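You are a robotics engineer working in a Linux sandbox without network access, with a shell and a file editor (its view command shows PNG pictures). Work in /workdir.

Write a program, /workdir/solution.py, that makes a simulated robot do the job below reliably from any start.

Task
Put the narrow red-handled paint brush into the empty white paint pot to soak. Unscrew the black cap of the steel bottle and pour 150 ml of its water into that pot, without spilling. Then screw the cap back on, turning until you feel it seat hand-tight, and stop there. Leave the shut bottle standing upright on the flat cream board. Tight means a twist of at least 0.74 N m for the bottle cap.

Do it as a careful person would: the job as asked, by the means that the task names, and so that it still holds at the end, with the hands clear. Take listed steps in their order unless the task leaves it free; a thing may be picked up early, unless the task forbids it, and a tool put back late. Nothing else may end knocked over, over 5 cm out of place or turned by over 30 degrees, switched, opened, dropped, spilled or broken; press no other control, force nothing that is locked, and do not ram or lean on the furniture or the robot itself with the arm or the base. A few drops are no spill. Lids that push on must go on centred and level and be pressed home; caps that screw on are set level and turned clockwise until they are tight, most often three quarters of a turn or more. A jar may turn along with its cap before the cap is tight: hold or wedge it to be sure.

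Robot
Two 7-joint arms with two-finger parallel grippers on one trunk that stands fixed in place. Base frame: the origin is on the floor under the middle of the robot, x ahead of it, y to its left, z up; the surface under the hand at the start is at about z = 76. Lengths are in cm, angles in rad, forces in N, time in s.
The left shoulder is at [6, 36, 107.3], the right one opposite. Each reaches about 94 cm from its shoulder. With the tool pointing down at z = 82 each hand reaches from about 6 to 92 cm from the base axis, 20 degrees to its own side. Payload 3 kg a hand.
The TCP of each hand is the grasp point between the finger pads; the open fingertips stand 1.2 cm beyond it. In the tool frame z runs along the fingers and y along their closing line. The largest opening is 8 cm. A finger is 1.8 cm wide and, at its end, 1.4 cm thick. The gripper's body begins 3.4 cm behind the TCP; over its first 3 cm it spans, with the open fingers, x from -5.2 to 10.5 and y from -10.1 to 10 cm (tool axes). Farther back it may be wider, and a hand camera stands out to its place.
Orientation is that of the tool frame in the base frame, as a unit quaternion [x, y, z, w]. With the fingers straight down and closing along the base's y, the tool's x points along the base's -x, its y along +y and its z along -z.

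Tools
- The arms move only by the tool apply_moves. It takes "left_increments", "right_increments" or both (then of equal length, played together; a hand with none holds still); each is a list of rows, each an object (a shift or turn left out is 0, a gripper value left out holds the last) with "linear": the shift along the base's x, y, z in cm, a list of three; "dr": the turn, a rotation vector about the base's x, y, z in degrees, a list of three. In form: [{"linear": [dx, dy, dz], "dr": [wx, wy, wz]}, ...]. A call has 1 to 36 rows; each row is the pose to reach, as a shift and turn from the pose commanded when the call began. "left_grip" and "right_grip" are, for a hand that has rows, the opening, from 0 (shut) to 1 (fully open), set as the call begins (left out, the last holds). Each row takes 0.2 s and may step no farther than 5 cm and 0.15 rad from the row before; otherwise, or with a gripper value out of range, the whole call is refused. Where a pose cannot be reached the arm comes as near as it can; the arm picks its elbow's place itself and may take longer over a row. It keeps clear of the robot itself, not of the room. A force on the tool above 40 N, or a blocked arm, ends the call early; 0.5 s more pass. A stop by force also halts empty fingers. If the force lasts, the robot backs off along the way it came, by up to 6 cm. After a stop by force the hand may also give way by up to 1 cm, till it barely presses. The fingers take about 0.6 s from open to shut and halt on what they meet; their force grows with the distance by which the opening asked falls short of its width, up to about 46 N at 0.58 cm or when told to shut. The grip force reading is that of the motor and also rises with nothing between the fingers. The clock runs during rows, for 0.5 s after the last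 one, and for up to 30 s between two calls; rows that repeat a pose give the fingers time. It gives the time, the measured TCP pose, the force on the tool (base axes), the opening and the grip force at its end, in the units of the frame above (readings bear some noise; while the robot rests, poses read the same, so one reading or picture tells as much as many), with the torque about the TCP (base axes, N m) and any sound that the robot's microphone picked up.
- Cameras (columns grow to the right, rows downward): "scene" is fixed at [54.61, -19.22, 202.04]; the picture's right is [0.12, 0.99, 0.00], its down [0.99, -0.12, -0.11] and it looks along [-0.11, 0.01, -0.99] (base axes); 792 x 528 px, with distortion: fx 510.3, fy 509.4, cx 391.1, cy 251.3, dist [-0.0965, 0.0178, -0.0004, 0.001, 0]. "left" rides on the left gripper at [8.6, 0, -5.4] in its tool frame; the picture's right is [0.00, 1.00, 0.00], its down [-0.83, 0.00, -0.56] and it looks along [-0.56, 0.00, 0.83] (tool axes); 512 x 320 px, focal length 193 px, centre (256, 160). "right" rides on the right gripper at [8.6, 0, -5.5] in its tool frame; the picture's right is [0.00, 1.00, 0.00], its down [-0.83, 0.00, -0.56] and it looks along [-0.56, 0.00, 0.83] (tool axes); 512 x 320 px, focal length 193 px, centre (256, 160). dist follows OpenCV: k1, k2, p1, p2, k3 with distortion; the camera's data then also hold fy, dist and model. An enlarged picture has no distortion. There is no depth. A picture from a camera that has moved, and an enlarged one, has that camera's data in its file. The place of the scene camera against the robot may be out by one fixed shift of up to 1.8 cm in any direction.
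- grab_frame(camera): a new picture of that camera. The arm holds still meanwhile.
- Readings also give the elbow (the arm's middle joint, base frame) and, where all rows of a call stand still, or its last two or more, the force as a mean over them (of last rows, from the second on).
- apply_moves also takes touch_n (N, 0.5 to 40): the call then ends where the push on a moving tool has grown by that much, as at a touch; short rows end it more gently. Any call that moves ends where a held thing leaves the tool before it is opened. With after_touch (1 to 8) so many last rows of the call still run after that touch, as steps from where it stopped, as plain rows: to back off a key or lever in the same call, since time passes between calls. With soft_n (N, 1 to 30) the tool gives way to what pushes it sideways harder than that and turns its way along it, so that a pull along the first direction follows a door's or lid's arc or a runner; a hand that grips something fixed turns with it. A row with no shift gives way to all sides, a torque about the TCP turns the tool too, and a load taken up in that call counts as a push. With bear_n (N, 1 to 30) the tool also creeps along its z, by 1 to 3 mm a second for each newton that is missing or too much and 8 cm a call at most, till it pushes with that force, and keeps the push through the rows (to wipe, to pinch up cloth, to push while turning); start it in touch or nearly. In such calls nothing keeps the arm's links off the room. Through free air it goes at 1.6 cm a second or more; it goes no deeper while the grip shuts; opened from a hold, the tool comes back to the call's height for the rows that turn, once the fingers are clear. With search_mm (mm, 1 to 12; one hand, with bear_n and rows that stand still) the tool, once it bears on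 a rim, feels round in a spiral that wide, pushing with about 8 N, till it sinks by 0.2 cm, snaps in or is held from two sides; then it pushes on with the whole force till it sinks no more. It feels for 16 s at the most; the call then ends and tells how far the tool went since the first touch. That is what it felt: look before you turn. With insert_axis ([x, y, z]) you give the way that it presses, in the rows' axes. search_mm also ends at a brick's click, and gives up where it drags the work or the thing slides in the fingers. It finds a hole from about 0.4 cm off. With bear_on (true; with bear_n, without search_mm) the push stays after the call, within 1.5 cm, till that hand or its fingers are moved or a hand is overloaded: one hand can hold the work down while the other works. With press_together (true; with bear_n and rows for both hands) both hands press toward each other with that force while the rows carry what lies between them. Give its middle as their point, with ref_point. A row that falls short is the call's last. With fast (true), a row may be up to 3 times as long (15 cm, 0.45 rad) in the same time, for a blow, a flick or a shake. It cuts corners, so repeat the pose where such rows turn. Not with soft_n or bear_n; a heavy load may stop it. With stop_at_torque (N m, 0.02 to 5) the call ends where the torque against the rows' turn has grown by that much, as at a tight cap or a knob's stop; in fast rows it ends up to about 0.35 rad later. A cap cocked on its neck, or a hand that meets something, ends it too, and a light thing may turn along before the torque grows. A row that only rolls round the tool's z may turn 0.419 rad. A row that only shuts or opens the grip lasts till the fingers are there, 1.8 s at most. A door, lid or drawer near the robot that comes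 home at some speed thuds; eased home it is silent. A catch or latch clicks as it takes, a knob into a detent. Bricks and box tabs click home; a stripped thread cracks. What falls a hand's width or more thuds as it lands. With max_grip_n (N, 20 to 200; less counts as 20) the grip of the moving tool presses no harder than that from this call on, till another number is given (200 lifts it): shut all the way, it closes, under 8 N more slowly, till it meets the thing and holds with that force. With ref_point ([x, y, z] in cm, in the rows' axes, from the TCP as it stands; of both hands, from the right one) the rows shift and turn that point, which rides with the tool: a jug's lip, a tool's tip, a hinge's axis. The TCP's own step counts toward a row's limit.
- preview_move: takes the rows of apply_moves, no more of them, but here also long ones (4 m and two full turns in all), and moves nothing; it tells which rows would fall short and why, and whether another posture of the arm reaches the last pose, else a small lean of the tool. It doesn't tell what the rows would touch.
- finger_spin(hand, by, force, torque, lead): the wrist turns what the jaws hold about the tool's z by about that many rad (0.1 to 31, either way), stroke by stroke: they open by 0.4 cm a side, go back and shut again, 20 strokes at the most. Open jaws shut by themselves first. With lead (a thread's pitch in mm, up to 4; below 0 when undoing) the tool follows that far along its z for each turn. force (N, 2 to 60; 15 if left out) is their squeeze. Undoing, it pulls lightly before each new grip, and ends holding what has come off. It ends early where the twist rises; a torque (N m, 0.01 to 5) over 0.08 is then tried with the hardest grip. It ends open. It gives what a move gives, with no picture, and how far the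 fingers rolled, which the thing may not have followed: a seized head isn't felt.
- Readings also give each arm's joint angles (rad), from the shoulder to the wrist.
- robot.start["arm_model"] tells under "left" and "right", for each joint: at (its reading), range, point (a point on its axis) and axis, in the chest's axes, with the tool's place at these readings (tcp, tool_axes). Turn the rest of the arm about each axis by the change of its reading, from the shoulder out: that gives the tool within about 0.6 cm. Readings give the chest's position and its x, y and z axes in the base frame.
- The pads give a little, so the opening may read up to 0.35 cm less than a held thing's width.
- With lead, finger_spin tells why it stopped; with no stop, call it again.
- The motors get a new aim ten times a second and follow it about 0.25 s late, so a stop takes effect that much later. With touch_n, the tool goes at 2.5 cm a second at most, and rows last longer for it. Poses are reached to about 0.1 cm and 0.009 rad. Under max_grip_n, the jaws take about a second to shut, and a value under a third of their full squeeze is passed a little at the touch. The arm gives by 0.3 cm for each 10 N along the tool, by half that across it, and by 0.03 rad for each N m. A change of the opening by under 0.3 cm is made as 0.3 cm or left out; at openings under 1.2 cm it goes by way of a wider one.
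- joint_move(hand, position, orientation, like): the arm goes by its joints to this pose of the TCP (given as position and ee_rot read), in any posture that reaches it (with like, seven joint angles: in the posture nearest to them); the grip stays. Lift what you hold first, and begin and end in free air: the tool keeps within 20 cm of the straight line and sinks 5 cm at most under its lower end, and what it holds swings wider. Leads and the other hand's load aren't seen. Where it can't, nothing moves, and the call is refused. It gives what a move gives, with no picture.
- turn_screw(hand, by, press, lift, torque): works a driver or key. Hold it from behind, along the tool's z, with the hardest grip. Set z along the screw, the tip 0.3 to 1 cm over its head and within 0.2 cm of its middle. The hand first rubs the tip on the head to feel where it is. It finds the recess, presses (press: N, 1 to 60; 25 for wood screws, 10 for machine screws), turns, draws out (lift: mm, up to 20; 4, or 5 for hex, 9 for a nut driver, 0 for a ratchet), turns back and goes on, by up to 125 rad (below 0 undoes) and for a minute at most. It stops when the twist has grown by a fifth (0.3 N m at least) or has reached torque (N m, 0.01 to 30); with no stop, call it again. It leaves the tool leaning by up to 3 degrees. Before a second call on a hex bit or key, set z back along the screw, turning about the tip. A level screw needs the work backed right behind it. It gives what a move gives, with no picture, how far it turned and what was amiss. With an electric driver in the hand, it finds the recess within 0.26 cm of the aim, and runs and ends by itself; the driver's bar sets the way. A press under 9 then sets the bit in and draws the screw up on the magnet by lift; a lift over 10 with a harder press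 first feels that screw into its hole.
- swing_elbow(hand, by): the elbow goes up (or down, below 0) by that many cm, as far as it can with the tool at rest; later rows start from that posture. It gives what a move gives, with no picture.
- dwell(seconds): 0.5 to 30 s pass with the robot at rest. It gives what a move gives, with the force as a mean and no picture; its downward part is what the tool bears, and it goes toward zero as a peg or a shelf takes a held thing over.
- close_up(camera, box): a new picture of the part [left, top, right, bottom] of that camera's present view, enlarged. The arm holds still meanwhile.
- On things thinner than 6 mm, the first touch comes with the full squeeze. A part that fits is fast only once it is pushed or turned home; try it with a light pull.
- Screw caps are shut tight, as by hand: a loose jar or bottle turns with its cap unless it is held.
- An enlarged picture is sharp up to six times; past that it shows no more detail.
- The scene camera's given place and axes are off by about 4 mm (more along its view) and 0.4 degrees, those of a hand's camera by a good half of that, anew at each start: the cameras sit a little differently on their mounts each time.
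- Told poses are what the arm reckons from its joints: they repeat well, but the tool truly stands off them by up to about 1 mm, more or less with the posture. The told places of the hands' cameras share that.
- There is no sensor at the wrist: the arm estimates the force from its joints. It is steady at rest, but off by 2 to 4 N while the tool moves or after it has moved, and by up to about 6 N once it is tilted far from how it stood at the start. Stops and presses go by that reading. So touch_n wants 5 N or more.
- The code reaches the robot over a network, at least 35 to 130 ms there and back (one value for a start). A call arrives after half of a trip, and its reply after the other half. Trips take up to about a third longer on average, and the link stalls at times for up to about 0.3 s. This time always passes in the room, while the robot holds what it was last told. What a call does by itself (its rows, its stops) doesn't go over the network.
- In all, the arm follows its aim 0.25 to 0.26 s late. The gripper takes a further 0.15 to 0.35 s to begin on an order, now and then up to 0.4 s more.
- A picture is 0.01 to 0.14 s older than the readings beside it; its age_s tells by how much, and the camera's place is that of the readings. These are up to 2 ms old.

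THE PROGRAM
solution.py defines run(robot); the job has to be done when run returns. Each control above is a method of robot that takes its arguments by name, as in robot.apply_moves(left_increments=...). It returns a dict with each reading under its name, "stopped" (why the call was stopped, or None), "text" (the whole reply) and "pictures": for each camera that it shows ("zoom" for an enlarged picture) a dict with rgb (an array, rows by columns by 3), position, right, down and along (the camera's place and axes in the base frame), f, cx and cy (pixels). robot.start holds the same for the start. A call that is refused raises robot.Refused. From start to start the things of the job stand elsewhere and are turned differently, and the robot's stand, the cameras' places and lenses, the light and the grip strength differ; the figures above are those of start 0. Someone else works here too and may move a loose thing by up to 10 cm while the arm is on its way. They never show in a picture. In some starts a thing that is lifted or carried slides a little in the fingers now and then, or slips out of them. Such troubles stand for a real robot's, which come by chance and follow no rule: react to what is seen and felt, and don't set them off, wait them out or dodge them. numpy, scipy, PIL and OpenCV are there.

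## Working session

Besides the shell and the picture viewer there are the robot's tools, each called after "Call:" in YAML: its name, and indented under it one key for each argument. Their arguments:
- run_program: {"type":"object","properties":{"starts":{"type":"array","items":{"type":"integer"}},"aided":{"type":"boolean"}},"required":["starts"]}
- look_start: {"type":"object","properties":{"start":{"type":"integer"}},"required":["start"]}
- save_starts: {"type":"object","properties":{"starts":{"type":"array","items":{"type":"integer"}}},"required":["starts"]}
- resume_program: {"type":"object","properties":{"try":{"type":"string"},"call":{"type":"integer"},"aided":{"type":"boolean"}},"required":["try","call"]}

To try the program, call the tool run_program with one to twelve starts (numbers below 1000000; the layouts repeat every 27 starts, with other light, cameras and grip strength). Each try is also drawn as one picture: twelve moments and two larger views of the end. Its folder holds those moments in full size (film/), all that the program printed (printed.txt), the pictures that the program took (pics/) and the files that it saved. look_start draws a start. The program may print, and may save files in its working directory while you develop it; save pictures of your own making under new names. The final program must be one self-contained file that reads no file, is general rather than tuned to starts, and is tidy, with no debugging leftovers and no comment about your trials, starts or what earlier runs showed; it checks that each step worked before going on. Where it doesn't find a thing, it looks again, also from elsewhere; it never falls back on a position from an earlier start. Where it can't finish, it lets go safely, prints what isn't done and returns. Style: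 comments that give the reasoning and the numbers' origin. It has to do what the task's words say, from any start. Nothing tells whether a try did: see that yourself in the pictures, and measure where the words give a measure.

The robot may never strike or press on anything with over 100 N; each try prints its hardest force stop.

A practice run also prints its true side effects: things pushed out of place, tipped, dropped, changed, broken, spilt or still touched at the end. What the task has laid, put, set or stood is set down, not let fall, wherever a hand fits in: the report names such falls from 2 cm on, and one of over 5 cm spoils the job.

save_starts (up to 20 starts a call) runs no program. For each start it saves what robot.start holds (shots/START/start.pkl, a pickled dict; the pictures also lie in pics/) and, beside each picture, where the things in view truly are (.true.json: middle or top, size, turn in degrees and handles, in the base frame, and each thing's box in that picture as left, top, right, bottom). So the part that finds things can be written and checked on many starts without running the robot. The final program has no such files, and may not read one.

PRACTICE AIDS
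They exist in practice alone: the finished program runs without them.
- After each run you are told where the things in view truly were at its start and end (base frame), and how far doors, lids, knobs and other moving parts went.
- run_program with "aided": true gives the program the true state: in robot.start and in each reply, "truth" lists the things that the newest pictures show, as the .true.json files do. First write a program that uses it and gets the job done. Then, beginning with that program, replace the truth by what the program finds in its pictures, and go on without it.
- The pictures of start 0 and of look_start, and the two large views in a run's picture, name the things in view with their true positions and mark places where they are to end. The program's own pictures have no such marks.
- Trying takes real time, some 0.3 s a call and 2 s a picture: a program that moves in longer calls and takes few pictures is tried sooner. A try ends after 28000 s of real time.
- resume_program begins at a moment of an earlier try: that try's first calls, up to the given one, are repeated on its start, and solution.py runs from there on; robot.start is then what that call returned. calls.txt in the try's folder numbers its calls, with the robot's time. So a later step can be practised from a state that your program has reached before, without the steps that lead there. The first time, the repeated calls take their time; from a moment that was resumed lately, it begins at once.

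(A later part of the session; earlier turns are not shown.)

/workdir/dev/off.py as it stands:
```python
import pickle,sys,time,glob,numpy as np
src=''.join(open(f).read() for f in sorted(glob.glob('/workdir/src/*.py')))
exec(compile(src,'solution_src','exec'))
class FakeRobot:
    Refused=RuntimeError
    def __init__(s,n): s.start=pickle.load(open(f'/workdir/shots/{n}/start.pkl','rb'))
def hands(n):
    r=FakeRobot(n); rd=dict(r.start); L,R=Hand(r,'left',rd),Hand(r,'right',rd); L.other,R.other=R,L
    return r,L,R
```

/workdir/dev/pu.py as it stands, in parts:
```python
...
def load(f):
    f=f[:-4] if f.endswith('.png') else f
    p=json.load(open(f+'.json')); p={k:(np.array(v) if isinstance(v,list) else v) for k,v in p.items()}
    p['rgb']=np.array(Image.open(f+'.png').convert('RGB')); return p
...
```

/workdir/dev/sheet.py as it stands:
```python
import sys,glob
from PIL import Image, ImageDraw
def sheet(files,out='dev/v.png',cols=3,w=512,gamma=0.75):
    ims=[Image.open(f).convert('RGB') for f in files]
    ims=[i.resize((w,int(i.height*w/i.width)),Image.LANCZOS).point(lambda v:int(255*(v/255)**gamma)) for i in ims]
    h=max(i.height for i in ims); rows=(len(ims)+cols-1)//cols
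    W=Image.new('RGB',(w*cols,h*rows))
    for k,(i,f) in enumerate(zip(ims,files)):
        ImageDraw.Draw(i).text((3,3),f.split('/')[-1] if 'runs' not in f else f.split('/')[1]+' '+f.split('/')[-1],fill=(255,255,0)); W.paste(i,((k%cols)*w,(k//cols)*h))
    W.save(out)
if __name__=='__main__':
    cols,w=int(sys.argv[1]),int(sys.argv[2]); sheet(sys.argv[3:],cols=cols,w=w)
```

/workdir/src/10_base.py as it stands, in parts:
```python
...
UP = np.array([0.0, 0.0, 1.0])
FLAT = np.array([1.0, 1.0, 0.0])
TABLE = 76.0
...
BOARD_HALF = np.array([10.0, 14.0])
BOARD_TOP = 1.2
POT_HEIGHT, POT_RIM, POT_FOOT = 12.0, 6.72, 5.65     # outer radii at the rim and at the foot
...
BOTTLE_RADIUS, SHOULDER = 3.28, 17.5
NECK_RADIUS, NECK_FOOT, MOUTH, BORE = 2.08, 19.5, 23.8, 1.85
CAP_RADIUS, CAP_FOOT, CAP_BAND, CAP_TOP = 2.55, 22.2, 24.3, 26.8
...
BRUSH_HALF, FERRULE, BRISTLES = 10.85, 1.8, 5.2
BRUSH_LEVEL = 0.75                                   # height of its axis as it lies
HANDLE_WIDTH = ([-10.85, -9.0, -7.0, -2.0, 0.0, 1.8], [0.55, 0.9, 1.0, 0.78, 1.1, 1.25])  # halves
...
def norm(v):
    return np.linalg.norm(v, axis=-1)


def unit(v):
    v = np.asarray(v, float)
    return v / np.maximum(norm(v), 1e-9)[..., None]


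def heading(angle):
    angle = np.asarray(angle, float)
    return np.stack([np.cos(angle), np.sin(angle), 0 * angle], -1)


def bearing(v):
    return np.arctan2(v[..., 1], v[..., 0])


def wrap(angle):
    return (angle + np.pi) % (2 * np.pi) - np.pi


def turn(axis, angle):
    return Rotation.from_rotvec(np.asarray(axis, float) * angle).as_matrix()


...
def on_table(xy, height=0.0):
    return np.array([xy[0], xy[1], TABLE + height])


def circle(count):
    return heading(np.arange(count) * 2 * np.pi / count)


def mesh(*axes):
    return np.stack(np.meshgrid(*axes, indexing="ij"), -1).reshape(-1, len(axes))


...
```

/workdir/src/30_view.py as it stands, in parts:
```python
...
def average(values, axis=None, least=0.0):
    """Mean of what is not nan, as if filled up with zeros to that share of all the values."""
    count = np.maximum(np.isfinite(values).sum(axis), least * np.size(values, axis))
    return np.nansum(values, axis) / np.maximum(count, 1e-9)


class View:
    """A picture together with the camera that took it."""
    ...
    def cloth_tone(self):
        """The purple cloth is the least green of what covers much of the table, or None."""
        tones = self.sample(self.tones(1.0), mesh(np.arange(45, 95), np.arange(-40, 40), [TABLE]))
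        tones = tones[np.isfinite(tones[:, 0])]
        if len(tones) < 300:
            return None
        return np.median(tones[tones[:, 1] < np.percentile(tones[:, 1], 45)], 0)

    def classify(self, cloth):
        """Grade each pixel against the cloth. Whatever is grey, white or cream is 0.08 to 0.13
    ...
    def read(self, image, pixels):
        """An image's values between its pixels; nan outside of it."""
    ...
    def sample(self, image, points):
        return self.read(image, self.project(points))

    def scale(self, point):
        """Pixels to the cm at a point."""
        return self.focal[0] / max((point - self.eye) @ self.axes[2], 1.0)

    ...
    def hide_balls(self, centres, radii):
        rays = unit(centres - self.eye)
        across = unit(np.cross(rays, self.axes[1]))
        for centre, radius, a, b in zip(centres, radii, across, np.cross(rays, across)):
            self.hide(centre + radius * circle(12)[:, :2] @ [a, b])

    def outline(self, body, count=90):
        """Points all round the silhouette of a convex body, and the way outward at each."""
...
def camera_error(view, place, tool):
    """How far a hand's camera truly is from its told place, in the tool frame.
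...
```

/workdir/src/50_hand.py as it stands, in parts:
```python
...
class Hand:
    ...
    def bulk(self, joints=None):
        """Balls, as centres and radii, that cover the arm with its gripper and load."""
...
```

Call:
run_program:
  starts: [12,13,14,15,16,17,18,19,20,21,22,23]
  aided: true

```text
start 12: the program ran to its end; ended at 3 s after 5 calls; force stops 0; side effects: none; picture: runs/013_start12/film.png
truly, at the start (base frame, cm): narrow paint brush middle [36.0, 20.9, 76.7], turned 49.0 degrees; paint pot middle [53.4, 31.6, 82.0], turned -94.0 degrees; steel bottle middle [29.3, 1.0, 87.9], turned 55.0 degrees; sample board middle [51.1, -38.6, 76.6], turned -144.0 degrees; tin lid middle [54.0, 48.0, 88.8], turned -75.0 degrees; bottle cap middle [29.7, 1.5, 100.5], turned 55.0 degrees; navy paint tin middle [54.0, 48.0, 82.2], turned -75.0 degrees
truly, at the end (base frame, cm): narrow paint brush middle [36.0, 20.9, 76.7], turned 49.0 degrees; paint pot middle [53.4, 31.6, 82.0], turned -94.0 degrees; steel bottle middle [29.3, 1.0, 87.9], turned 55.0 degrees; sample board middle [51.1, -38.6, 76.6], turned -144.0 degrees; bottle cap middle [29.7, 1.5, 100.5], turned 55.0 degrees
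edge 18.0

start 13: the program ran to its end; ended at 4 s after 5 calls; force stops 0; side effects: none; picture: runs/013_start13/film.png
truly, at the start (base frame, cm): narrow paint brush middle [28.2, 23.5, 76.7], turned -115.0 degrees; paint pot middle [44.6, 22.1, 82.0], turned 167.0 degrees; steel bottle middle [57.1, 6.0, 87.9], turned 162.0 degrees; sample board middle [43.1, -35.1, 76.6], turned -40.0 degrees; bottle cap middle [56.5, 6.2, 100.5], turned 162.0 degrees; tin lid middle [54.0, 53.0, 88.8], turned -75.0 degrees; navy paint tin middle [54.0, 53.0, 82.2], turned -75.0 degrees; lid middle [71.0, 54.0, 84.8], turned -80.0 degrees; wall filler tub middle [71.0, 54.0, 80.5], turned -80.0 degrees
truly, at the end (base frame, cm): narrow paint brush middle [28.2, 23.5, 76.7], turned -115.0 degrees; paint pot middle [44.6, 22.1, 82.0], turned 167.0 degrees; steel bottle middle [57.1, 6.0, 87.9], turned 162.0 degrees; sample board middle [43.1, -35.1, 76.6], turned -40.0 degrees; bottle cap middle [56.5, 6.2, 100.5], turned 162.0 degrees
edge 16.0

start 14: the program ran to its end; ended at 4 s after 5 calls; force stops 0; side effects: none; picture: runs/013_start14/film.png
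truly, at the start (base frame, cm): narrow paint brush middle [28.1, -3.2, 76.7], turned -113.0 degrees; paint pot middle [39.6, 27.7, 82.0], turned 105.0 degrees; steel bottle middle [56.1, -6.8, 87.9], turned 63.0 degrees; sample board middle [52.1, -37.3, 76.6], turned -168.0 degrees; bottle cap middle [56.4, -6.2, 100.5], turned 63.0 degrees; tin lid middle [54.0, 48.0, 88.8], turned -75.0 degrees
truly, at the end (base frame, cm): narrow paint brush middle [28.1, -3.2, 76.7], turned -113.0 degrees; paint pot middle [39.6, 27.7, 82.0], turned 105.0 degrees; steel bottle middle [56.1, -6.8, 87.9], turned 63.0 degrees; sample board middle [52.1, -37.3, 76.6], turned -168.0 degrees; bottle cap middle [56.4, -6.2, 100.5], turned 63.0 degrees; tin lid middle [54.0, 48.0, 88.8], turned -75.0 degrees
edge 20.0

start 15: the program ran to its end; ended at 3 s after 5 calls; force stops 0; side effects: none; picture: runs/013_start15/film.png
truly, at the start (base frame, cm): narrow paint brush middle [42.7, 23.6, 76.7], turned -152.0 degrees; paint pot middle [56.8, 7.0, 82.0], turned 162.0 degrees; steel bottle middle [22.8, -3.6, 87.9], turned 56.0 degrees; sample board middle [45.9, -21.2, 76.6], turned -97.0 degrees; tin lid middle [54.0, 48.0, 88.8], turned -75.0 degrees; bottle cap middle [23.2, -3.1, 100.5], turned 56.0 degrees
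truly, at the end (base frame, cm): narrow paint brush middle [42.7, 23.6, 76.7], turned -152.0 degrees; paint pot middle [56.8, 7.0, 82.0], turned 162.0 degrees; steel bottle middle [22.8, -3.6, 87.9], turned 56.0 degrees; sample board middle [45.9, -21.2, 76.6], turned -97.0 degrees; bottle cap middle [23.2, -3.1, 100.5], turned 56.0 degrees
edge 16.0

start 16: the program ran to its end; ended at 4 s after 5 calls; force stops 0; side effects: none; picture: runs/013_start16/film.png
truly, at the start (base frame, cm): narrow paint brush middle [35.5, 41.5, 76.7], turned -35.0 degrees; paint pot middle [34.4, 14.5, 82.0], turned -161.0 degrees; steel bottle middle [59.1, -6.0, 87.9], turned -166.0 degrees; sample board middle [59.6, -30.7, 76.6], turned -179.0 degrees; bottle cap middle [58.5, -6.2, 100.5], turned -166.0 degrees
truly, at the end (base frame, cm): narrow paint brush middle [35.5, 41.5, 76.7], turned -35.0 degrees; paint pot middle [34.4, 14.5, 82.0], turned -161.0 degrees; steel bottle middle [59.1, -6.0, 87.9], turned -166.0 degrees; sample board middle [59.6, -30.7, 76.6], turned -179.0 degrees
edge 17.0

start 17: the program ran to its end; ended at 4 s after 5 calls; force stops 0; side effects: none; picture: runs/013_start17/film.png
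truly, at the start (base frame, cm): narrow paint brush middle [31.1, 4.4, 76.7], turned -75.0 degrees; paint pot middle [57.7, 21.2, 82.0], turned -104.0 degrees; steel bottle middle [49.8, -12.7, 87.9], turned -136.0 degrees; sample board middle [43.0, -41.0, 76.6], turned 49.0 degrees; bottle cap middle [49.3, -13.2, 100.5], turned -136.0 degrees; tin lid middle [54.0, 53.0, 88.8], turned -75.0 degrees; lid middle [71.0, 54.0, 84.8], turned -80.0 degrees; wide paint brush middle [80.9, 26.5, 76.7], turned -86.0 degrees; navy paint tin middle [54.0, 53.0, 82.2], turned -75.0 degrees
truly, at the end (base frame, cm): narrow paint brush middle [31.1, 4.4, 76.7], turned -75.0 degrees; paint pot middle [57.7, 21.2, 82.0], turned -104.0 degrees; steel bottle middle [49.8, -12.7, 87.9], turned -136.0 degrees; sample board middle [43.0, -41.0, 76.6], turned 49.0 degrees; bottle cap middle [49.3, -13.2, 100.5], turned -136.0 degrees
edge 19.0

start 18: the program ran to its end; ended at 5 s after 6 calls; force stops 0; side effects: none; picture: runs/013_start18/film.png
truly, at the start (base frame, cm): narrow paint brush middle [49.2, 27.7, 76.7], turned -104.0 degrees; paint pot middle [50.0, 5.2, 82.0], turned 172.0 degrees; steel bottle middle [64.2, -16.9, 87.9], turned -59.0 degrees; sample board middle [56.4, -46.5, 76.6], turned 127.0 degrees; bottle cap middle [64.5, -17.4, 100.5], turned -59.0 degrees
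truly, at the end (base frame, cm): narrow paint brush middle [49.2, 27.7, 76.7], turned -104.0 degrees; paint pot middle [50.0, 5.2, 82.0], turned 172.0 degrees; steel bottle middle [64.2, -16.9, 87.9], turned -59.0 degrees; sample board middle [56.4, -46.5, 76.6], turned 127.0 degrees; bottle cap middle [64.5, -17.4, 100.5], turned -59.0 degrees
edge 41.0

start 19: the program ran to its end; ended at 4 s after 5 calls; force stops 0; side effects: none; picture: runs/013_start19/film.png
truly, at the start (base frame, cm): narrow paint brush middle [38.8, 11.4, 76.7], turned 165.0 degrees; paint pot middle [48.0, 35.7, 82.0], turned 73.0 degrees; steel bottle middle [65.5, 5.6, 87.9], turned -139.0 degrees; sample board middle [39.6, -8.0, 76.6], turned -105.0 degrees; bottle cap middle [65.0, 5.2, 100.5], turned -139.0 degrees; tin lid middle [59.0, 58.0, 88.8], turned -75.0 degrees
truly, at the end (base frame, cm): narrow paint brush middle [38.8, 11.4, 76.7], turned 165.0 degrees; paint pot middle [48.0, 35.7, 82.0], turned 73.0 degrees; steel bottle middle [65.5, 5.6, 87.9], turned -139.0 degrees; sample board middle [39.6, -8.0, 76.6], turned -105.0 degrees; bottle cap middle [65.0, 5.2, 100.5], turned -139.0 degrees
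edge 20.0

start 20: the program ran to its end; ended at 4 s after 5 calls; force stops 0; side effects: none; picture: runs/013_start20/film.png
truly, at the start (base frame, cm): narrow paint brush middle [38.7, 17.5, 76.7], turned -135.0 degrees; paint pot middle [63.3, 9.4, 82.0], turned -80.0 degrees; steel bottle middle [35.8, 0.8, 87.9], turned -121.0 degrees; sample board middle [43.1, -39.9, 76.6], turned -178.0 degrees; bottle cap middle [35.5, 0.2, 100.5], turned -121.0 degrees; tin lid middle [59.0, 48.0, 88.8], turned -75.0 degrees; navy paint tin middle [59.0, 48.0, 82.2], turned -75.0 degrees; lid middle [76.0, 49.0, 84.8], turned -80.0 degrees
truly, at the end (base frame, cm): narrow paint brush middle [38.7, 17.5, 76.7], turned -135.0 degrees; paint pot middle [63.3, 9.4, 82.0], turned -80.0 degrees; steel bottle middle [35.8, 0.8, 87.9], turned -121.0 degrees; sample board middle [43.1, -39.9, 76.6], turned -178.0 degrees; bottle cap middle [35.5, 0.2, 100.5], turned -121.0 degrees
edge 22.0

start 21: the program ran to its end; ended at 4 s after 5 calls; force stops 0; side effects: none; picture: runs/013_start21/film.png
truly, at the start (base frame, cm): narrow paint brush middle [37.4, 35.6, 76.7], turned -178.0 degrees; paint pot middle [63.8, 28.6, 82.0], turned -32.0 degrees; steel bottle middle [37.2, 16.1, 87.9], turned 169.0 degrees; sample board middle [47.3, -19.8, 76.6], turned 105.0 degrees; bottle cap middle [36.6, 16.2, 100.5], turned 169.0 degrees; tin lid middle [54.0, 53.0, 88.8], turned -75.0 degrees; navy paint tin middle [54.0, 53.0, 82.2], turned -75.0 degrees; lid middle [71.0, 54.0, 84.8], turned -80.0 degrees
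truly, at the end (base frame, cm): narrow paint brush middle [37.4, 35.6, 76.7], turned -178.0 degrees; paint pot middle [63.8, 28.6, 82.0], turned -32.0 degrees; steel bottle middle [37.2, 16.1, 87.9], turned 169.0 degrees; sample board middle [47.3, -19.8, 76.6], turned 105.0 degrees; bottle cap middle [36.6, 16.2, 100.5], turned 169.0 degrees
edge 15.0

start 22: the program ran to its end; ended at 4 s after 5 calls; force stops 0; side effects: none; picture: runs/013_start22/film.png
truly, at the start (base frame, cm): narrow paint brush middle [32.7, -9.1, 76.7], turned 85.0 degrees; paint pot middle [67.1, -10.4, 82.0], turned 21.0 degrees; steel bottle middle [43.0, 10.2, 87.9], turned -53.0 degrees; sample board middle [42.6, -43.3, 76.6], turned 108.0 degrees; bottle cap middle [43.4, 9.7, 100.5], turned -53.0 degrees
truly, at the end (base frame, cm): narrow paint brush middle [32.7, -9.1, 76.7], turned 85.0 degrees; paint pot middle [67.1, -10.4, 82.0], turned 21.0 degrees; steel bottle middle [43.0, 10.2, 87.9], turned -53.0 degrees; sample board middle [42.6, -43.3, 76.6], turned 108.0 degrees; bottle cap middle [43.4, 9.7, 100.5], turned -53.0 degrees
edge 18.0

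start 23: the program ran to its end; ended at 3 s after 5 calls; force stops 0; side effects: none; picture: runs/013_start23/film.png
truly, at the start (base frame, cm): narrow paint brush middle [51.1, 28.6, 76.7], turned -142.0 degrees; paint pot middle [36.8, 9.7, 82.0], turned 11.0 degrees; steel bottle middle [59.9, -5.9, 87.9], turned 20.0 degrees; sample board middle [36.6, -19.3, 76.6], turned 160.0 degrees; bottle cap middle [60.5, -5.7, 100.5], turned 20.0 degrees; tin lid middle [59.0, 48.0, 88.8], turned -75.0 degrees; lid middle [76.0, 49.0, 84.8], turned -80.0 degrees; navy paint tin middle [59.0, 48.0, 82.2], turned -75.0 degrees
truly, at the end (base frame, cm): narrow paint brush middle [51.1, 28.6, 76.7], turned -142.0 degrees; paint pot middle [36.8, 9.7, 82.0], turned 11.0 degrees; steel bottle middle [59.9, -5.9, 87.9], turned 20.0 degrees; sample board middle [36.6, -19.3, 76.6], turned 160.0 degrees; bottle cap middle [60.5, -5.7, 100.5], turned 20.0 degrees; tin lid middle [59.0, 48.0, 88.8], turned -75.0 degrees
edge 24.0
```

Call:
run_program:
  starts: [24,25,26,31]
  aided: true

```text
start 24: the program ran to its end; ended at 4 s after 5 calls; force stops 0; side effects: none; picture: runs/014_start24/film.png
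truly, at the start (base frame, cm): narrow paint brush middle [30.9, 30.2, 76.7], turned 137.0 degrees; paint pot middle [58.8, 38.5, 82.0], turned -47.0 degrees; steel bottle middle [28.2, 9.8, 87.9], turned 77.0 degrees; sample board middle [52.0, -27.1, 76.6], turned -51.0 degrees; bottle cap middle [28.3, 10.4, 100.5], turned 77.0 degrees; tin lid middle [59.0, 58.0, 88.8], turned -75.0 degrees
truly, at the end (base frame, cm): narrow paint brush middle [30.9, 30.2, 76.7], turned 137.0 degrees; paint pot middle [58.8, 38.5, 82.0], turned -47.0 degrees; steel bottle middle [28.2, 9.8, 87.9], turned 77.0 degrees; sample board middle [52.0, -27.1, 76.6], turned -51.0 degrees; bottle cap middle [28.3, 10.4, 100.5], turned 77.0 degrees
edge 19.0

start 25: the program ran to its end; ended at 3 s after 5 calls; force stops 0; side effects: none; picture: runs/014_start25/film.png
truly, at the start (base frame, cm): narrow paint brush middle [36.7, 27.1, 76.7], turned -109.0 degrees; paint pot middle [55.0, 22.1, 82.0], turned 176.0 degrees; steel bottle middle [64.8, -8.8, 87.9], turned -154.0 degrees; sample board middle [40.6, -19.2, 76.6], turned 37.0 degrees; bottle cap middle [64.2, -9.1, 100.5], turned -154.0 degrees; tin lid middle [54.0, 53.0, 88.8], turned -75.0 degrees; carrier bag middle [82.7, -23.2, 77.1]
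truly, at the end (base frame, cm): narrow paint brush middle [36.7, 27.1, 76.7], turned -109.0 degrees; paint pot middle [55.0, 22.1, 82.0], turned 176.0 degrees; steel bottle middle [64.8, -8.8, 87.9], turned -154.0 degrees; sample board middle [40.6, -19.2, 76.6], turned 37.0 degrees
edge 19.0

start 26: the program ran to its end; ended at 4 s after 5 calls; force stops 0; side effects: none; picture: runs/014_start26/film.png
truly, at the start (base frame, cm): narrow paint brush middle [24.9, 23.6, 76.7], turned -91.0 degrees; paint pot middle [42.5, 28.6, 82.0], turned 126.0 degrees; steel bottle middle [51.1, -8.6, 87.9], turned -88.0 degrees; sample board middle [34.1, -40.3, 76.6], turned 87.0 degrees; bottle cap middle [51.1, -9.2, 100.5], turned -88.0 degrees; tin lid middle [54.0, 53.0, 88.8], turned -75.0 degrees; lid middle [71.0, 54.0, 84.8], turned -80.0 degrees; navy paint tin middle [54.0, 53.0, 82.2], turned -75.0 degrees
truly, at the end (base frame, cm): narrow paint brush middle [24.9, 23.6, 76.7], turned -91.0 degrees; paint pot middle [42.5, 28.6, 82.0], turned 126.0 degrees; steel bottle middle [51.1, -8.6, 87.9], turned -88.0 degrees; sample board middle [34.1, -40.3, 76.6], turned 87.0 degrees; bottle cap middle [51.1, -9.2, 100.5], turned -88.0 degrees
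edge 16.0

start 31: the program ran to its end; ended at 6 s after 6 calls; force stops 0; side effects: none; picture: runs/014_start31/film.png
truly, at the start (base frame, cm): narrow paint brush middle [82.2, -1.6, 76.7], turned 161.0 degrees; paint pot middle [87.4, -25.3, 82.0], turned 18.0 degrees; steel bottle middle [69.2, -30.5, 87.9], turned 38.0 degrees; sample board middle [79.2, -62.8, 76.6], turned -35.0 degrees; bottle cap middle [69.7, -30.1, 100.5], turned 38.0 degrees
truly, at the end (base frame, cm): narrow paint brush middle [82.2, -1.6, 76.7], turned 161.0 degrees; paint pot middle [87.4, -25.3, 82.0], turned 18.0 degrees; steel bottle middle [69.2, -30.5, 87.9], turned 38.0 degrees; sample board middle [79.2, -62.8, 76.6], turned -35.0 degrees; bottle cap middle [69.7, -30.1, 100.5], turned 38.0 degrees
edge 48.0
```

```bash
cd /workdir; python3 dev/sheet.py 3 520 $(for n in 2 4 9 11; do ls runs/012_start$n/pics/*.png | tail -3; done)
```

```text
(no output)
```

View /workdir/dev/v.png

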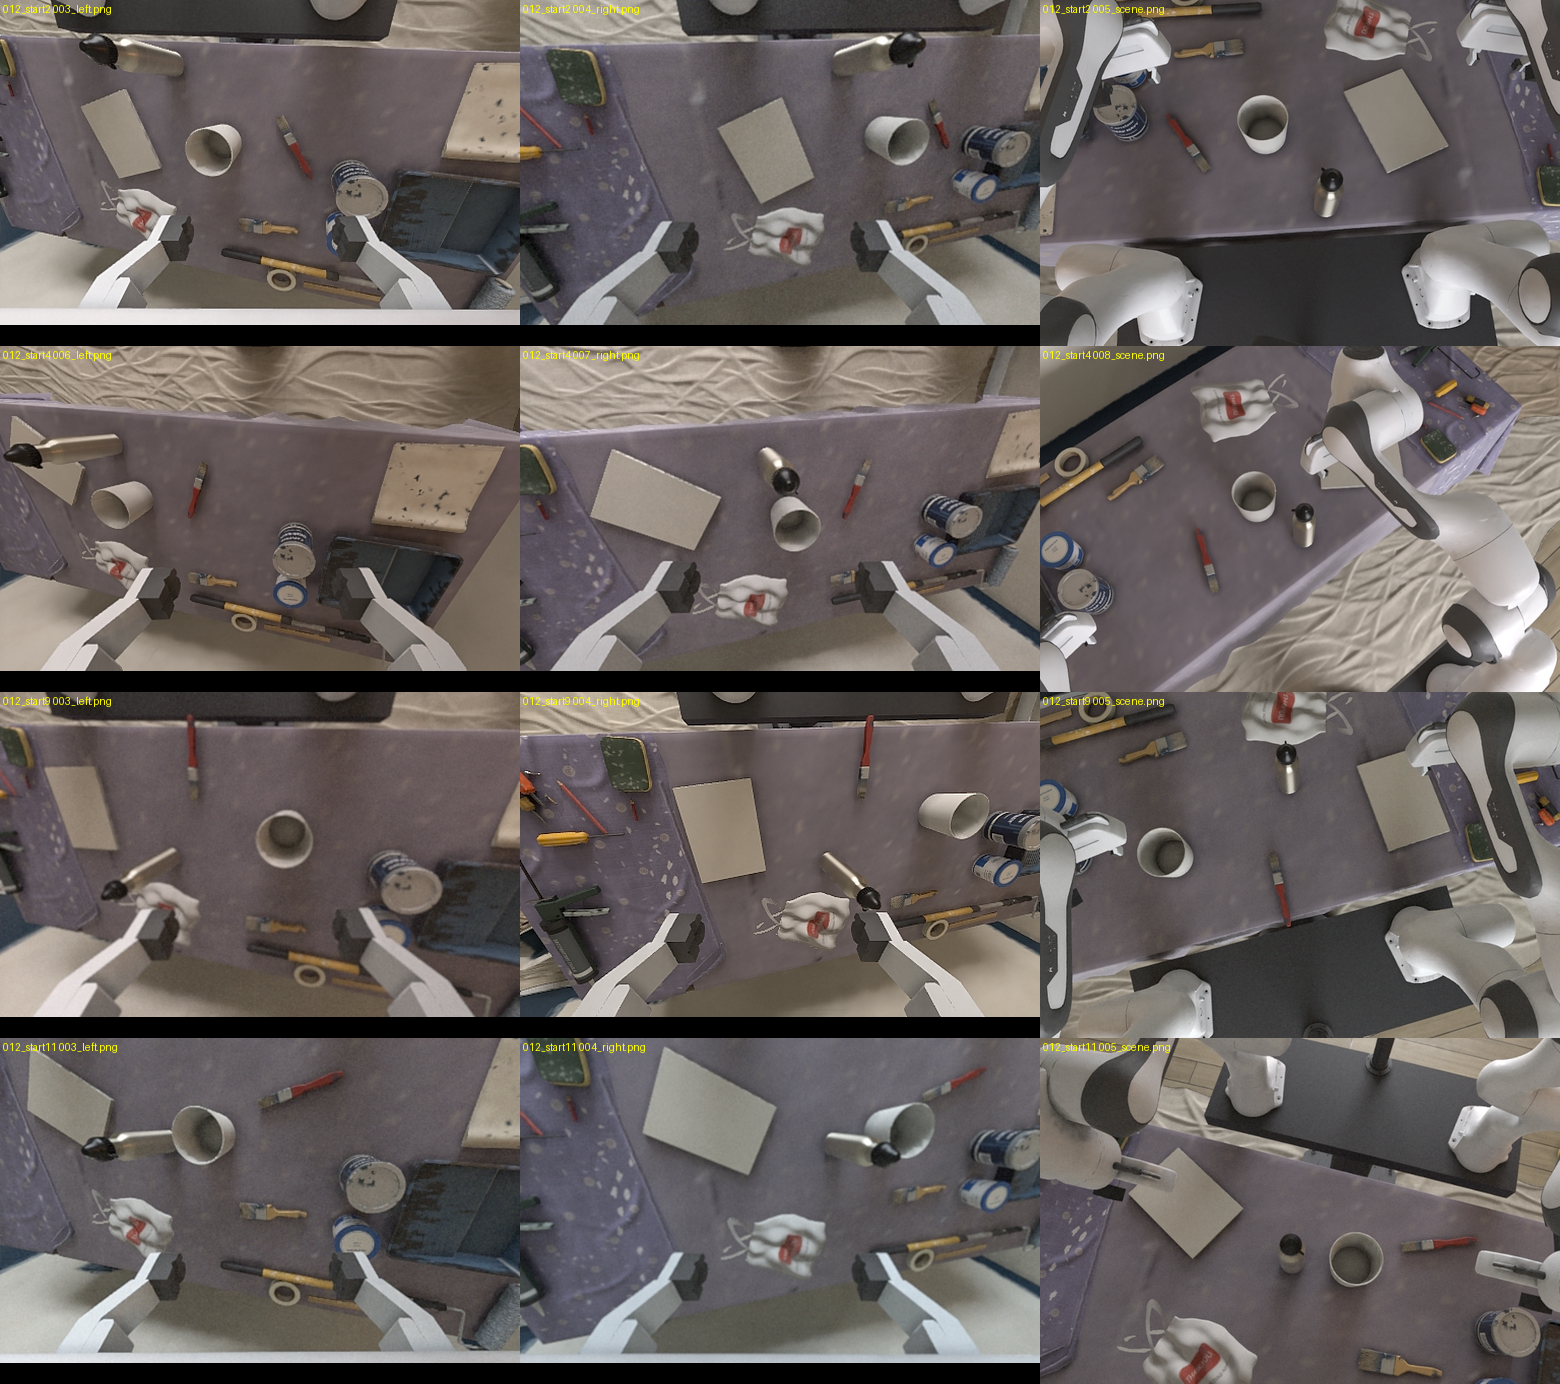

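```bash
cd /workdir; cat > src/40_find.py <<'E'
# ---------------------------------------------------------------------------- finding things
# A thing is found in two stages. A few probes, tried all over the table, name likely places.
# At each of these its silhouette is then fitted to the pictures: the score is the step in a
# colour class across that outline, 1 for a perfect fit.

def lathe(profile, sides=36):
    """Points on a body of revolution that is given as (radius, height) pairs."""
    return np.vstack([radius * circle(sides) + height * UP for radius, height in profile])


POT = lathe([(POT_FOOT, 0), (POT_RIM, POT_HEIGHT)])
BOTTLE = lathe([(BOTTLE_RADIUS, 0.2), (BOTTLE_RADIUS, SHOULDER), (NECK_RADIUS, NECK_FOOT)])
BOARD = mesh(*[[-half, half] for half in BOARD_HALF], [0, BOARD_TOP])
PLACES = [np.arange(14, 112.0), np.arange(-90, 76.0), [TABLE]]


def laid(points, poses):
    """A thing's own points for each of its poses (x, y, bearing) on the table."""
    poses = np.asarray(poses, float)[..., None, :]
    return (poses * FLAT + points[:, :1] * heading(poses[..., 2])
            + points[:, 1:2] * heading(poses[..., 2] + np.pi / 2) + (TABLE + points[:, 2:]) * UP)


def probe(view, channel, points, poses):
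    return average(view.sample(channel, laid(np.array(points, float), poses)), -1, least=0.5)


def peaks(poses, scores, count, apart=4.0):
    found, scores = [], scores.copy()
    for _ in range(min(count, len(scores))):
        found.append(poses[scores.argmax()])
        scores[norm((poses - found[-1])[:, :2]) < apart] = -9
    return found


def climb(score, start, spans, rounds=4):
    """Grid search that narrows round its best. The score is also told the grid's step."""
    best, spans = np.array(start, float), np.array(spans, float)
    for _ in range(rounds):
        trials = best + mesh(*[np.linspace(-span, span, 7 if span else 1) for span in spans])
        values = score(trials, spans[0] / 3)
        best, spans = trials[values.argmax()], spans / 2.5
    return best, values.max()


def step_across(view, channel, points, outward, gap):
    """By how much a channel drops across an outline; nan where that is out of sight."""
    gap = max(gap, 3.0 / view.scale(points.reshape(-1, 3).mean(0)))
    return sum(view.sample(channel, points - reach * outward)
               - view.sample(channel, points + reach * outward) for reach in (gap, gap / 2)) / 2


def fit_body(view, channel, body, pose, span, swing=0.0, hidden=None):
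    """Pose (x, y, bearing) and score of a convex thing near a pose, from one picture."""
    for spans in ([span, span, swing], [span / 8, span / 8, swing / 8]):
        points, outward = view.outline(laid(body, pose))
        if hidden is not None:
            keep = ~hidden(points)
            points, outward = points[keep], outward[keep]
        own = (points - on_table(pose)) @ turn(UP, pose[2])

        def score(poses, gap):
            return average(step_across(view, channel, laid(own, poses), outward, gap), -1, least=0.6)

        pose, value = climb(score, pose, spans, 3)
    return pose, value


def fit_pot(view, pose, span):
    return fit_body(view, view.pale, POT, pose, span)


def fit_bottle(view, pose, span):
    """The neck rises out of the body, so the body's outline is left out there."""
    def behind_neck(points):
        rays = unit(points - view.eye)[:, None]
        neck = on_table(pose) + np.linspace(NECK_FOOT, CAP_BAND, 5)[:, None] * UP - view.eye
        return norm(np.cross(rays, neck)).min(1) < CAP_RADIUS + 0.4

    return fit_body(view, view.solid, BOTTLE, pose, span, hidden=behind_neck)


def fit_board(view, pose, span):
    return fit_body(view, view.pale, BOARD, pose, span, swing=0.2)


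def brush_outline():
    """Points and outward ways on the red handle's outline, then on that of the grey head."""
    along = np.linspace(-9.5, 1.2, 10)
    sides = [([s, side * np.interp(s, *HANDLE_WIDTH), BRUSH_LEVEL], [0, side, 0])
             for s in along for side in (-1, 1)]
    ends = [([-BRUSH_HALF, t / 3, BRUSH_LEVEL], [-1, 0, 0]) for t in (-0.6, 0, 0.6)]
    ends += [([FERRULE, t, 1.3], [1, 0, 0]) for t in (-0.6, -0.2, 0.2, 0.6)]
    head = [([s, side * 1.28, BRUSH_LEVEL], [0, side, 0]) for s in (3, 5, 7, 9) for side in (-1, 1)]
    return [np.swapaxes(part, 0, 1) for part in (np.array(sides + ends), np.array(head))]


def fit_brush(view, pose, span):
    def score(poses, gap):
        steps = [step_across(view, channel, laid(points, poses), outward @ turn(UP, -pose[2]), gap)
                 for channel, (points, outward) in zip((view.red, view.solid), brush_outline())]
        return average(np.concatenate(steps, -1), -1, least=0.8)

    return climb(score, pose, [span, span, 0.08 * span], 5)


def facing(view, places):
    """Poses at these places whose own x points away from the camera."""
    return places * FLAT + bearing(places - view.eye)[:, None] * UP


def guess_pot(views):
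    inside = lathe([(4.0, 0.5), (5.0, POT_HEIGHT)], 5)
    outside = [[0, -9, 11], [0, 9, 11], [6.5, -6.5, 12], [6.5, 6.5, 12], [9, 0, 12]]
    places = mesh(*PLACES)
    scores = sum(probe(view, view.pale, inside, facing(view, places))
                 - probe(view, view.solid, outside, facing(view, places)) for view in views)
    return peaks(places * FLAT, scores, 6)


def guess_bottle(views):
    inside = [[0, 0, z] for z in (1, 5, 9, 13, 17)]
    outside = [[0, y, z] for y in (-5.2, 5.2) for z in (5, 11, 17)]
    places = mesh(*PLACES)
    scores = sum(probe(view, view.solid, inside, places * FLAT)
                 - probe(view, view.solid, outside, facing(view, places))
                 + 0.5 * probe(view, view.dark, [[0, 0, CAP_BAND]], places * FLAT) for view in views)
    return peaks(places * FLAT, scores, 6)


def guess_board(views):
    inside = mesh([-8, 0, 8], [-12, -4, 4, 12], [BOARD_TOP])
    outside = np.vstack([mesh([-12.5, 12.5], [-10, 0, 10], [0.5]), mesh([-6, 6], [-16.5, 16.5], [0.5])])
    poses = mesh(PLACES[0][::2], PLACES[1][::2], np.arange(12) * np.pi / 12)
    poses = poses[sum(probe(view, view.pale, [[0, 0, BOARD_TOP]], poses) for view in views) > 0.5]
    scores = sum(probe(view, view.pale, inside, poses) - probe(view, view.pale, outside, poses)
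                 for view in views)
    return peaks(poses, scores, 4, apart=10) if len(poses) else []


def guess_brush(views):
    """Red for 12 cm and no wider than 2.5 cm, which tells it from a pencil or a printed logo."""
    handle = mesh(np.linspace(-9, 1, 6), [-0.4, 0.4], [BRUSH_LEVEL])
    beside = np.vstack([mesh([-8, -4, 0], [-2.3, 2.3], [BRUSH_LEVEL]), mesh([-13, 4], [0], [1])])
    head = mesh([3.5, 6.5, 9], [0], [1])
    places = mesh(*[np.arange(axis[0], axis[-1], 0.5) for axis in PLACES[:2]], [TABLE + BRUSH_LEVEL])
    places = places[sum(np.nan_to_num(view.sample(view.red, places)) for view in views) > 0.6]
    if not len(places):
        return []
    angles = np.arange(48) * np.pi / 24
    poses = (places[:, None] * FLAT + 4.5 * heading(angles) + angles[:, None] * UP).reshape(-1, 3)
    scores = sum(probe(view, view.red, handle, poses) - probe(view, view.red, beside, poses)
                 + 0.4 * probe(view, view.solid - view.red, head, poses) for view in views)
    return peaks(poses, scores, 5, apart=2.5)


FINDERS = {"pot": (guess_pot, fit_pot), "bottle": (guess_bottle, fit_bottle),
           "board": (guess_board, fit_board), "brush": (guess_brush, fit_brush)}


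def find(thing, views, near=None, within=15.0):
    """The best pose (x, y, bearing) of a thing and its score, or None and 0."""
    guess, fit = FINDERS[thing]
    best = None, 0.0
    for pose in guess(views):
        if near is not None and norm((pose - near)[:2]) > within:
            continue
        poses, scores = map(np.array, zip(*[fit(view, pose, 1.2 + view.doubt) for view in views]))
        weights = np.maximum(scores, 1e-3) ** 4 / [(0.3 + view.doubt) ** 2 for view in views]
        # One picture may well have the thing hidden, so the poorest of three does not count.
        score = np.sort(scores)[-2:].mean()
        if score > best[1]:
            best = weights @ poses / weights.sum(), score
    return best


def front_edge(views):
    """Where the table begins, as the first x at which much of what can be seen is cloth."""
    xs = np.arange(10, 80.0)
    solid = np.fmin.reduce([view.sample(view.solid, mesh(xs, np.arange(-40, 40.0), [TABLE]))
                            for view in views])
    return xs[np.argmax(average(1 - solid.reshape(len(xs), -1), 1, least=0.15) > 0.5)]


E
cat >> dev/off.py <<'E'
np.set_printoptions(precision=2,suppress=True,linewidth=200)
def survey(n,cal=True):
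    D=pickle.load(open(sorted(glob.glob(f'/workdir/runs/01[234]_start{n}/survey.pkl'))[-1],'rb'))
    r,L,R=hands(n); L.readings.update(D['rd']); L.aim,R.aim=L.pose,R.pose
    views=[]
    for c,p in D['pics']:
        if c=='scene':
            v=View(p); v.hide_balls(*L.bulk()); v.hide_balls(*R.bulk()); v.doubt=1.5
        else:
            h={'left':L,'right':R}[c]
            if cal: h.mount=camera_error(View(p),*h.pose)[0]
            v=h.view(p)
        views.append(v.classify(v.cloth_tone()))
    names=dict(pot='paint pot',bottle='steel bottle',board='sample board',brush='narrow paint brush')
    T={k:np.array([*D['T'][v]['centre'][:2],np.radians(D['T'][v]['yaw'])]) for k,v in names.items()}
    return r,L,R,views,T
E
cat > /tmp/a.py <<'E'
exec(open('/workdir/dev/off.py').read())
for n in list(range(27))+[31]:
    r,L,R,views,T=survey(n); out=f'{n:2d} e{front_edge(views):.0f}'; t0=time.time()
    for k in FINDERS:
        p,s=find(k,views); d=p-T[k]
        a=wrap(d[2]) if k=='brush' else wrap(2*d[2])/2 if k=='board' else 0
        second=0
        for g in FINDERS[k][0](views):
            if norm((g-T[k])[:2])>7: second=max(second,np.sort([FINDERS[k][1](v,g,1.2+v.doubt)[1] for v in views])[-2:].mean())
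        out+=f' | {k[:3]} {d[0]:+.1f} {d[1]:+.1f} {np.degrees(a):+.0f} s{s:.2f}/{second:.2f}'
    print(out,f'{time.time()-t0:.1f}s')
E
python3 /tmp/a.py
```

```text
 0 e17 | pot -0.1 -0.3 +0 s0.85/0.32 | bot -0.2 -0.3 +0 s0.83/0.32 | boa -0.1 -0.2 +0 s0.87/0.45 | bru +0.1 -0.1 +0 s0.95/0.64 3.8s
 1 e24 | pot -0.3 -0.2 +0 s0.82/0.37 | bot -0.3 -0.0 +0 s0.86/0.41 | boa -0.3 +0.0 -0 s0.87/0.43 | bru +0.1 +0.0 +1 s0.87/0.61 5.0s
 2 e14 | pot -0.2 -0.2 +0 s0.87/0.30 | bot -0.3 +0.1 +0 s0.70/0.38 | boa -0.1 -0.0 -0 s0.93/0.32 | bru +0.0 -0.1 +0 s0.92/0.58 3.8s
 3 e17 | pot +0.0 -0.2 +0 s0.86/0.27 | bot +0.0 +0.1 +0 s0.74/0.30 | boa +0.3 -0.0 -0 s0.84/0.43 | bru +0.0 -0.1 +1 s0.84/0.61 3.8s
 4 e54 | pot -0.3 +0.2 +0 s0.83/0.26 | bot -0.3 +0.2 +0 s0.81/0.42 | boa +0.0 +0.3 -0 s0.79/0.38 | bru -0.1 +0.2 +1 s0.90/0.60 5.6s
 5 e16 | pot -0.2 -0.3 +0 s0.84/0.28 | bot -0.0 -0.1 +0 s0.78/0.49 | boa -0.3 -0.2 -0 s0.86/0.42 | bru -0.2 -0.2 -0 s0.89/0.66 6.1s
 6 e45 | pot +0.1 -0.0 +0 s0.81/0.40 | bot +0.1 +0.3 +0 s0.88/0.27 | boa +0.1 -0.0 +0 s0.77/0.47 | bru +0.0 -0.0 +1 s0.92/0.62 4.5s
 7 e17 | pot +0.1 +0.0 +0 s0.79/0.30 | bot -0.0 +0.2 +0 s0.64/0.38 | boa +0.3 +0.4 +0 s0.76/0.44 | bru +0.2 +0.3 +1 s0.92/0.63 4.6s
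 8 e15 | pot -0.0 -0.2 +0 s0.80/0.29 | bot +0.1 +0.1 +0 s0.84/0.38 | boa +0.1 -0.1 -1 s0.91/0.38 | bru +0.2 -0.1 +0 s0.93/0.30 3.7s
 9 e17 | pot -0.2 -0.5 +0 s0.81/0.26 | bot +0.3 -0.1 +0 s0.71/0.44 | boa +0.1 -0.2 +1 s0.90/0.44 | bru -0.1 -0.4 +1 s0.91/0.74 3.6s
10 e17 | pot -0.1 +0.1 +0 s0.79/0.32 | bot -0.2 +0.2 +0 s0.80/0.30 | boa -0.1 +0.3 -0 s0.90/0.40 | bru -0.1 +0.4 +0 s0.89/0.60 4.8s
11 e18 | pot -0.2 +0.0 +0 s0.78/0.31 | bot -0.2 -0.3 +0 s0.68/0.35 | boa -0.2 -0.2 +0 s0.77/0.40 | bru -0.2 +0.3 +0 s0.90/0.61 4.5s
12 e17 | pot -0.3 -0.2 +0 s0.79/0.28 | bot -0.3 -0.1 +0 s0.85/0.43 | boa +0.1 +0.2 +0 s0.91/0.37 | bru -0.1 -0.1 +1 s0.88/0.56 5.1s
13 e16 | pot +0.0 -0.3 +0 s0.84/0.28 | bot +0.3 -0.3 +0 s0.82/0.42 | boa +0.1 -0.0 +0 s0.90/0.44 | bru +0.2 -0.1 +1 s0.93/0.69 4.9s
14 e17 | pot +0.1 +0.2 +0 s0.83/0.30 | bot +0.2 +0.2 +0 s0.81/0.18 | boa +0.1 +0.2 +0 s0.88/0.43 | bru +0.2 +0.2 +1 s0.92/0.64 5.0s
15 e13 | pot -0.1 -0.5 +0 s0.82/0.27 | bot -0.2 -0.4 +0 s0.66/0.31 | boa -0.1 -0.4 +0 s0.91/0.30 | bru +0.0 -0.4 +1 s0.92/0.62 5.0s
16 e16 | pot +0.1 -0.3 +0 s0.85/0.29 | bot +0.1 -0.2 +0 s0.76/0.33 | boa -0.2 -0.5 -0 s0.79/0.30 | bru +0.1 -0.1 -0 s0.76/0.52 5.0s
17 e16 | pot -0.5 +0.1 +0 s0.78/0.30 | bot -0.3 +0.3 +0 s0.82/0.26 | boa -0.1 +0.4 +0 s0.84/0.41 | bru -0.3 +0.3 +1 s0.89/0.61 4.9s
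18 e44 | pot +3.5 -55.2 +0 s0.31/0.31 | bot -0.1 -0.2 +0 s0.80/0.46 | boa +0.1 -0.2 +1 s0.58/0.45 | bru -0.1 -0.1 -0 s0.94/0.64 4.9s
19 e17 | pot -0.0 -0.6 +0 s0.86/0.30 | bot +0.2 -0.4 +0 s0.85/0.32 | boa +0.1 -0.3 -0 s0.90/0.47 | bru +0.0 -0.2 +0 s0.93/0.62 4.1s
20 e17 | pot -0.2 -0.1 +0 s0.82/0.30 | bot -0.3 -0.1 +0 s0.87/0.32 | boa -0.1 +0.0 -0 s0.87/0.38 | bru +0.1 -0.0 +1 s0.91/0.61 3.4s
21 e15 | pot +1.4 +0.4 +0 s0.48/0.26 | bot -0.1 +0.4 +0 s0.74/0.43 | boa -0.1 -0.1 -0 s0.91/0.48 | bru +0.1 +0.0 +0 s0.88/0.28 3.7s
22 e17 | pot -0.5 -0.1 +0 s0.80/0.34 | bot -0.0 -0.1 +0 s0.80/0.31 | boa +0.2 +0.0 -0 s0.93/0.52 | bru +0.1 -0.2 +0 s0.90/0.63 4.2s
23 e24 | pot -0.0 -0.4 +0 s0.84/0.31 | bot -0.0 -0.3 +0 s0.88/0.34 | boa +0.1 -0.3 -0 s0.84/0.31 | bru -0.0 -0.2 +0 s0.91/0.61 5.3s
24 e17 | pot -0.2 -0.2 +0 s0.79/0.29 | bot -0.2 -0.2 +0 s0.41/0.26 | boa +0.1 -0.1 +0 s0.88/0.49 | bru +0.3 -0.1 +0 s0.88/0.61 5.4s
25 e17 | pot -0.3 -0.1 +0 s0.82/0.26 | bot +0.1 -0.0 +0 s0.77/0.36 | boa -0.2 -0.0 -0 s0.91/0.41 | bru -0.2 +0.1 +1 s0.93/0.64 3.7s
26 e16 | pot -0.3 -0.3 +0 s0.80/0.32 | bot -0.1 -0.2 +0 s0.80/0.45 | boa +0.2 -0.2 -0 s0.89/0.48 | bru -0.1 -0.1 +1 s0.93/0.68 3.8s
31 e58 | pot -0.2 +0.1 +0 s0.84/0.33 | bot -0.3 +0.2 +0 s0.82/0.49 | boa -0.1 +0.3 -0 s0.83/0.43 | bru +0.2 +0.1 +1 s0.88/0.58 4.1s
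```

```bash
cd /workdir; cat > /tmp/a.py <<'E'
exec(open('/workdir/dev/off.py').read())
from PIL import Image
rows=[]
for n in (18,21,24):
    r,L,R,views,T=survey(n); ims=[]
    for v in views:
        im=(255*(v.rgb/255)**.7).astype('u1'); im[v.hidden>0]//=np.array([1,2,2],'u1')
        m=(np.nan_to_num(np.dstack([np.maximum(v.red,v.pale),v.pale,v.solid-v.red]),nan=.3)*255).clip(0,255).astype('u1')
        ims.append(np.vstack([cv2.resize(i,(520,325),interpolation=cv2.INTER_AREA) for i in (im,m)]))
    rows.append(np.hstack(ims))
    print(n,[(g.round(0).tolist(),[round(fit_brush(v,g,1.2+v.doubt)[1],2) for v in views]) for g in guess_brush(views)],T['brush'])
    print(n,[round(fit_pot(v,T['pot'],1.2+v.doubt)[1],2) for v in views],[round(fit_bottle(v,T['bottle'],1.2+v.doubt)[1],2) for v in views],guess_pot(views))
Image.fromarray(np.vstack(rows)).save('dev/v.png')
E
python3 /tmp/a.py
```

```text
18 [([50.0, 28.0, 4.0], [np.float64(0.96), np.float64(0.73), np.float64(0.93)]), ([49.0, 26.0, 4.0], [np.float64(0.96), np.float64(0.73), np.float64(0.93)]), ([52.0, 36.0, 1.0], [np.float64(0.66), np.float64(0.59), np.float64(0.62)]), ([105.0, -28.0, 5.0], [np.float64(0.22), np.float64(0.13), np.float64(0.23)]), ([50.0, 31.0, 4.0], [np.float64(0.74), np.float64(0.55), np.float64(0.93)])] [49.2  27.7  -1.82]
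18 [np.float64(0.61), np.float64(0.57), np.float64(0.74)] [np.float64(0.74), np.float64(0.76), np.float64(0.76)] [array([ 55., -51.,   0.]), array([40., 45.,  0.]), array([40., 53.,  0.]), array([ 57., -55.,   0.]), array([39., 57.,  0.]), array([39., 62.,  0.])]
21 [([37.0, 36.0, 3.0], [np.float64(0.93), np.float64(0.28), np.float64(0.83)]), ([40.0, 36.0, 3.0], [np.float64(0.93), np.float64(0.28), np.float64(0.83)]), ([81.0, -24.0, 3.0], [np.float64(0.1), np.float64(0.23), np.float64(0.32)]), ([34.0, 36.0, 3.0], [np.float64(0.7), np.float64(0.22), np.float64(0.83)]), ([84.0, -24.0, 4.0], [np.float64(0.03), np.float64(0.27), np.float64(0.2)])] [37.4  35.6  -3.11]
21 [np.float64(0.67), np.float64(0.75), np.float64(0.72)] [np.float64(0.59), np.float64(0.84), np.float64(0.65)] [array([ 50., -19.,   0.]), array([67., 29.,  0.]), array([ 54., -18.,   0.]), array([14., 61.,  0.]), array([ 25., -67.,   0.]), array([ 19., -67.,   0.])]
24 [([32.0, 30.0, 2.0], [np.float64(0.87), np.float64(0.5), np.float64(0.88)]), ([30.0, 32.0, 2.0], [np.float64(0.87), np.float64(0.5), np.float64(0.89)]), ([38.0, 24.0, 5.0], [np.float64(0.63), np.float64(0.49), np.float64(0.58)]), ([28.0, 34.0, 2.0], [np.float64(0.52), np.float64(0.36), np.float64(0.89)]), ([36.0, 26.0, 6.0], [np.float64(0.52), np.float64(0.39), np.float64(0.58)])] [30.9  30.2   2.39]
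24 [np.float64(0.8), np.float64(0.72), np.float64(0.77)] [np.float64(0.47), np.float64(0.43), np.float64(0.44)] [array([58., 40.,  0.]), array([19., 55.,  0.]), array([ 55., -28.,   0.]), array([62., 43.,  0.]), array([ 49., -25.,   0.]), array([ 48., -31.,   0.])]
```

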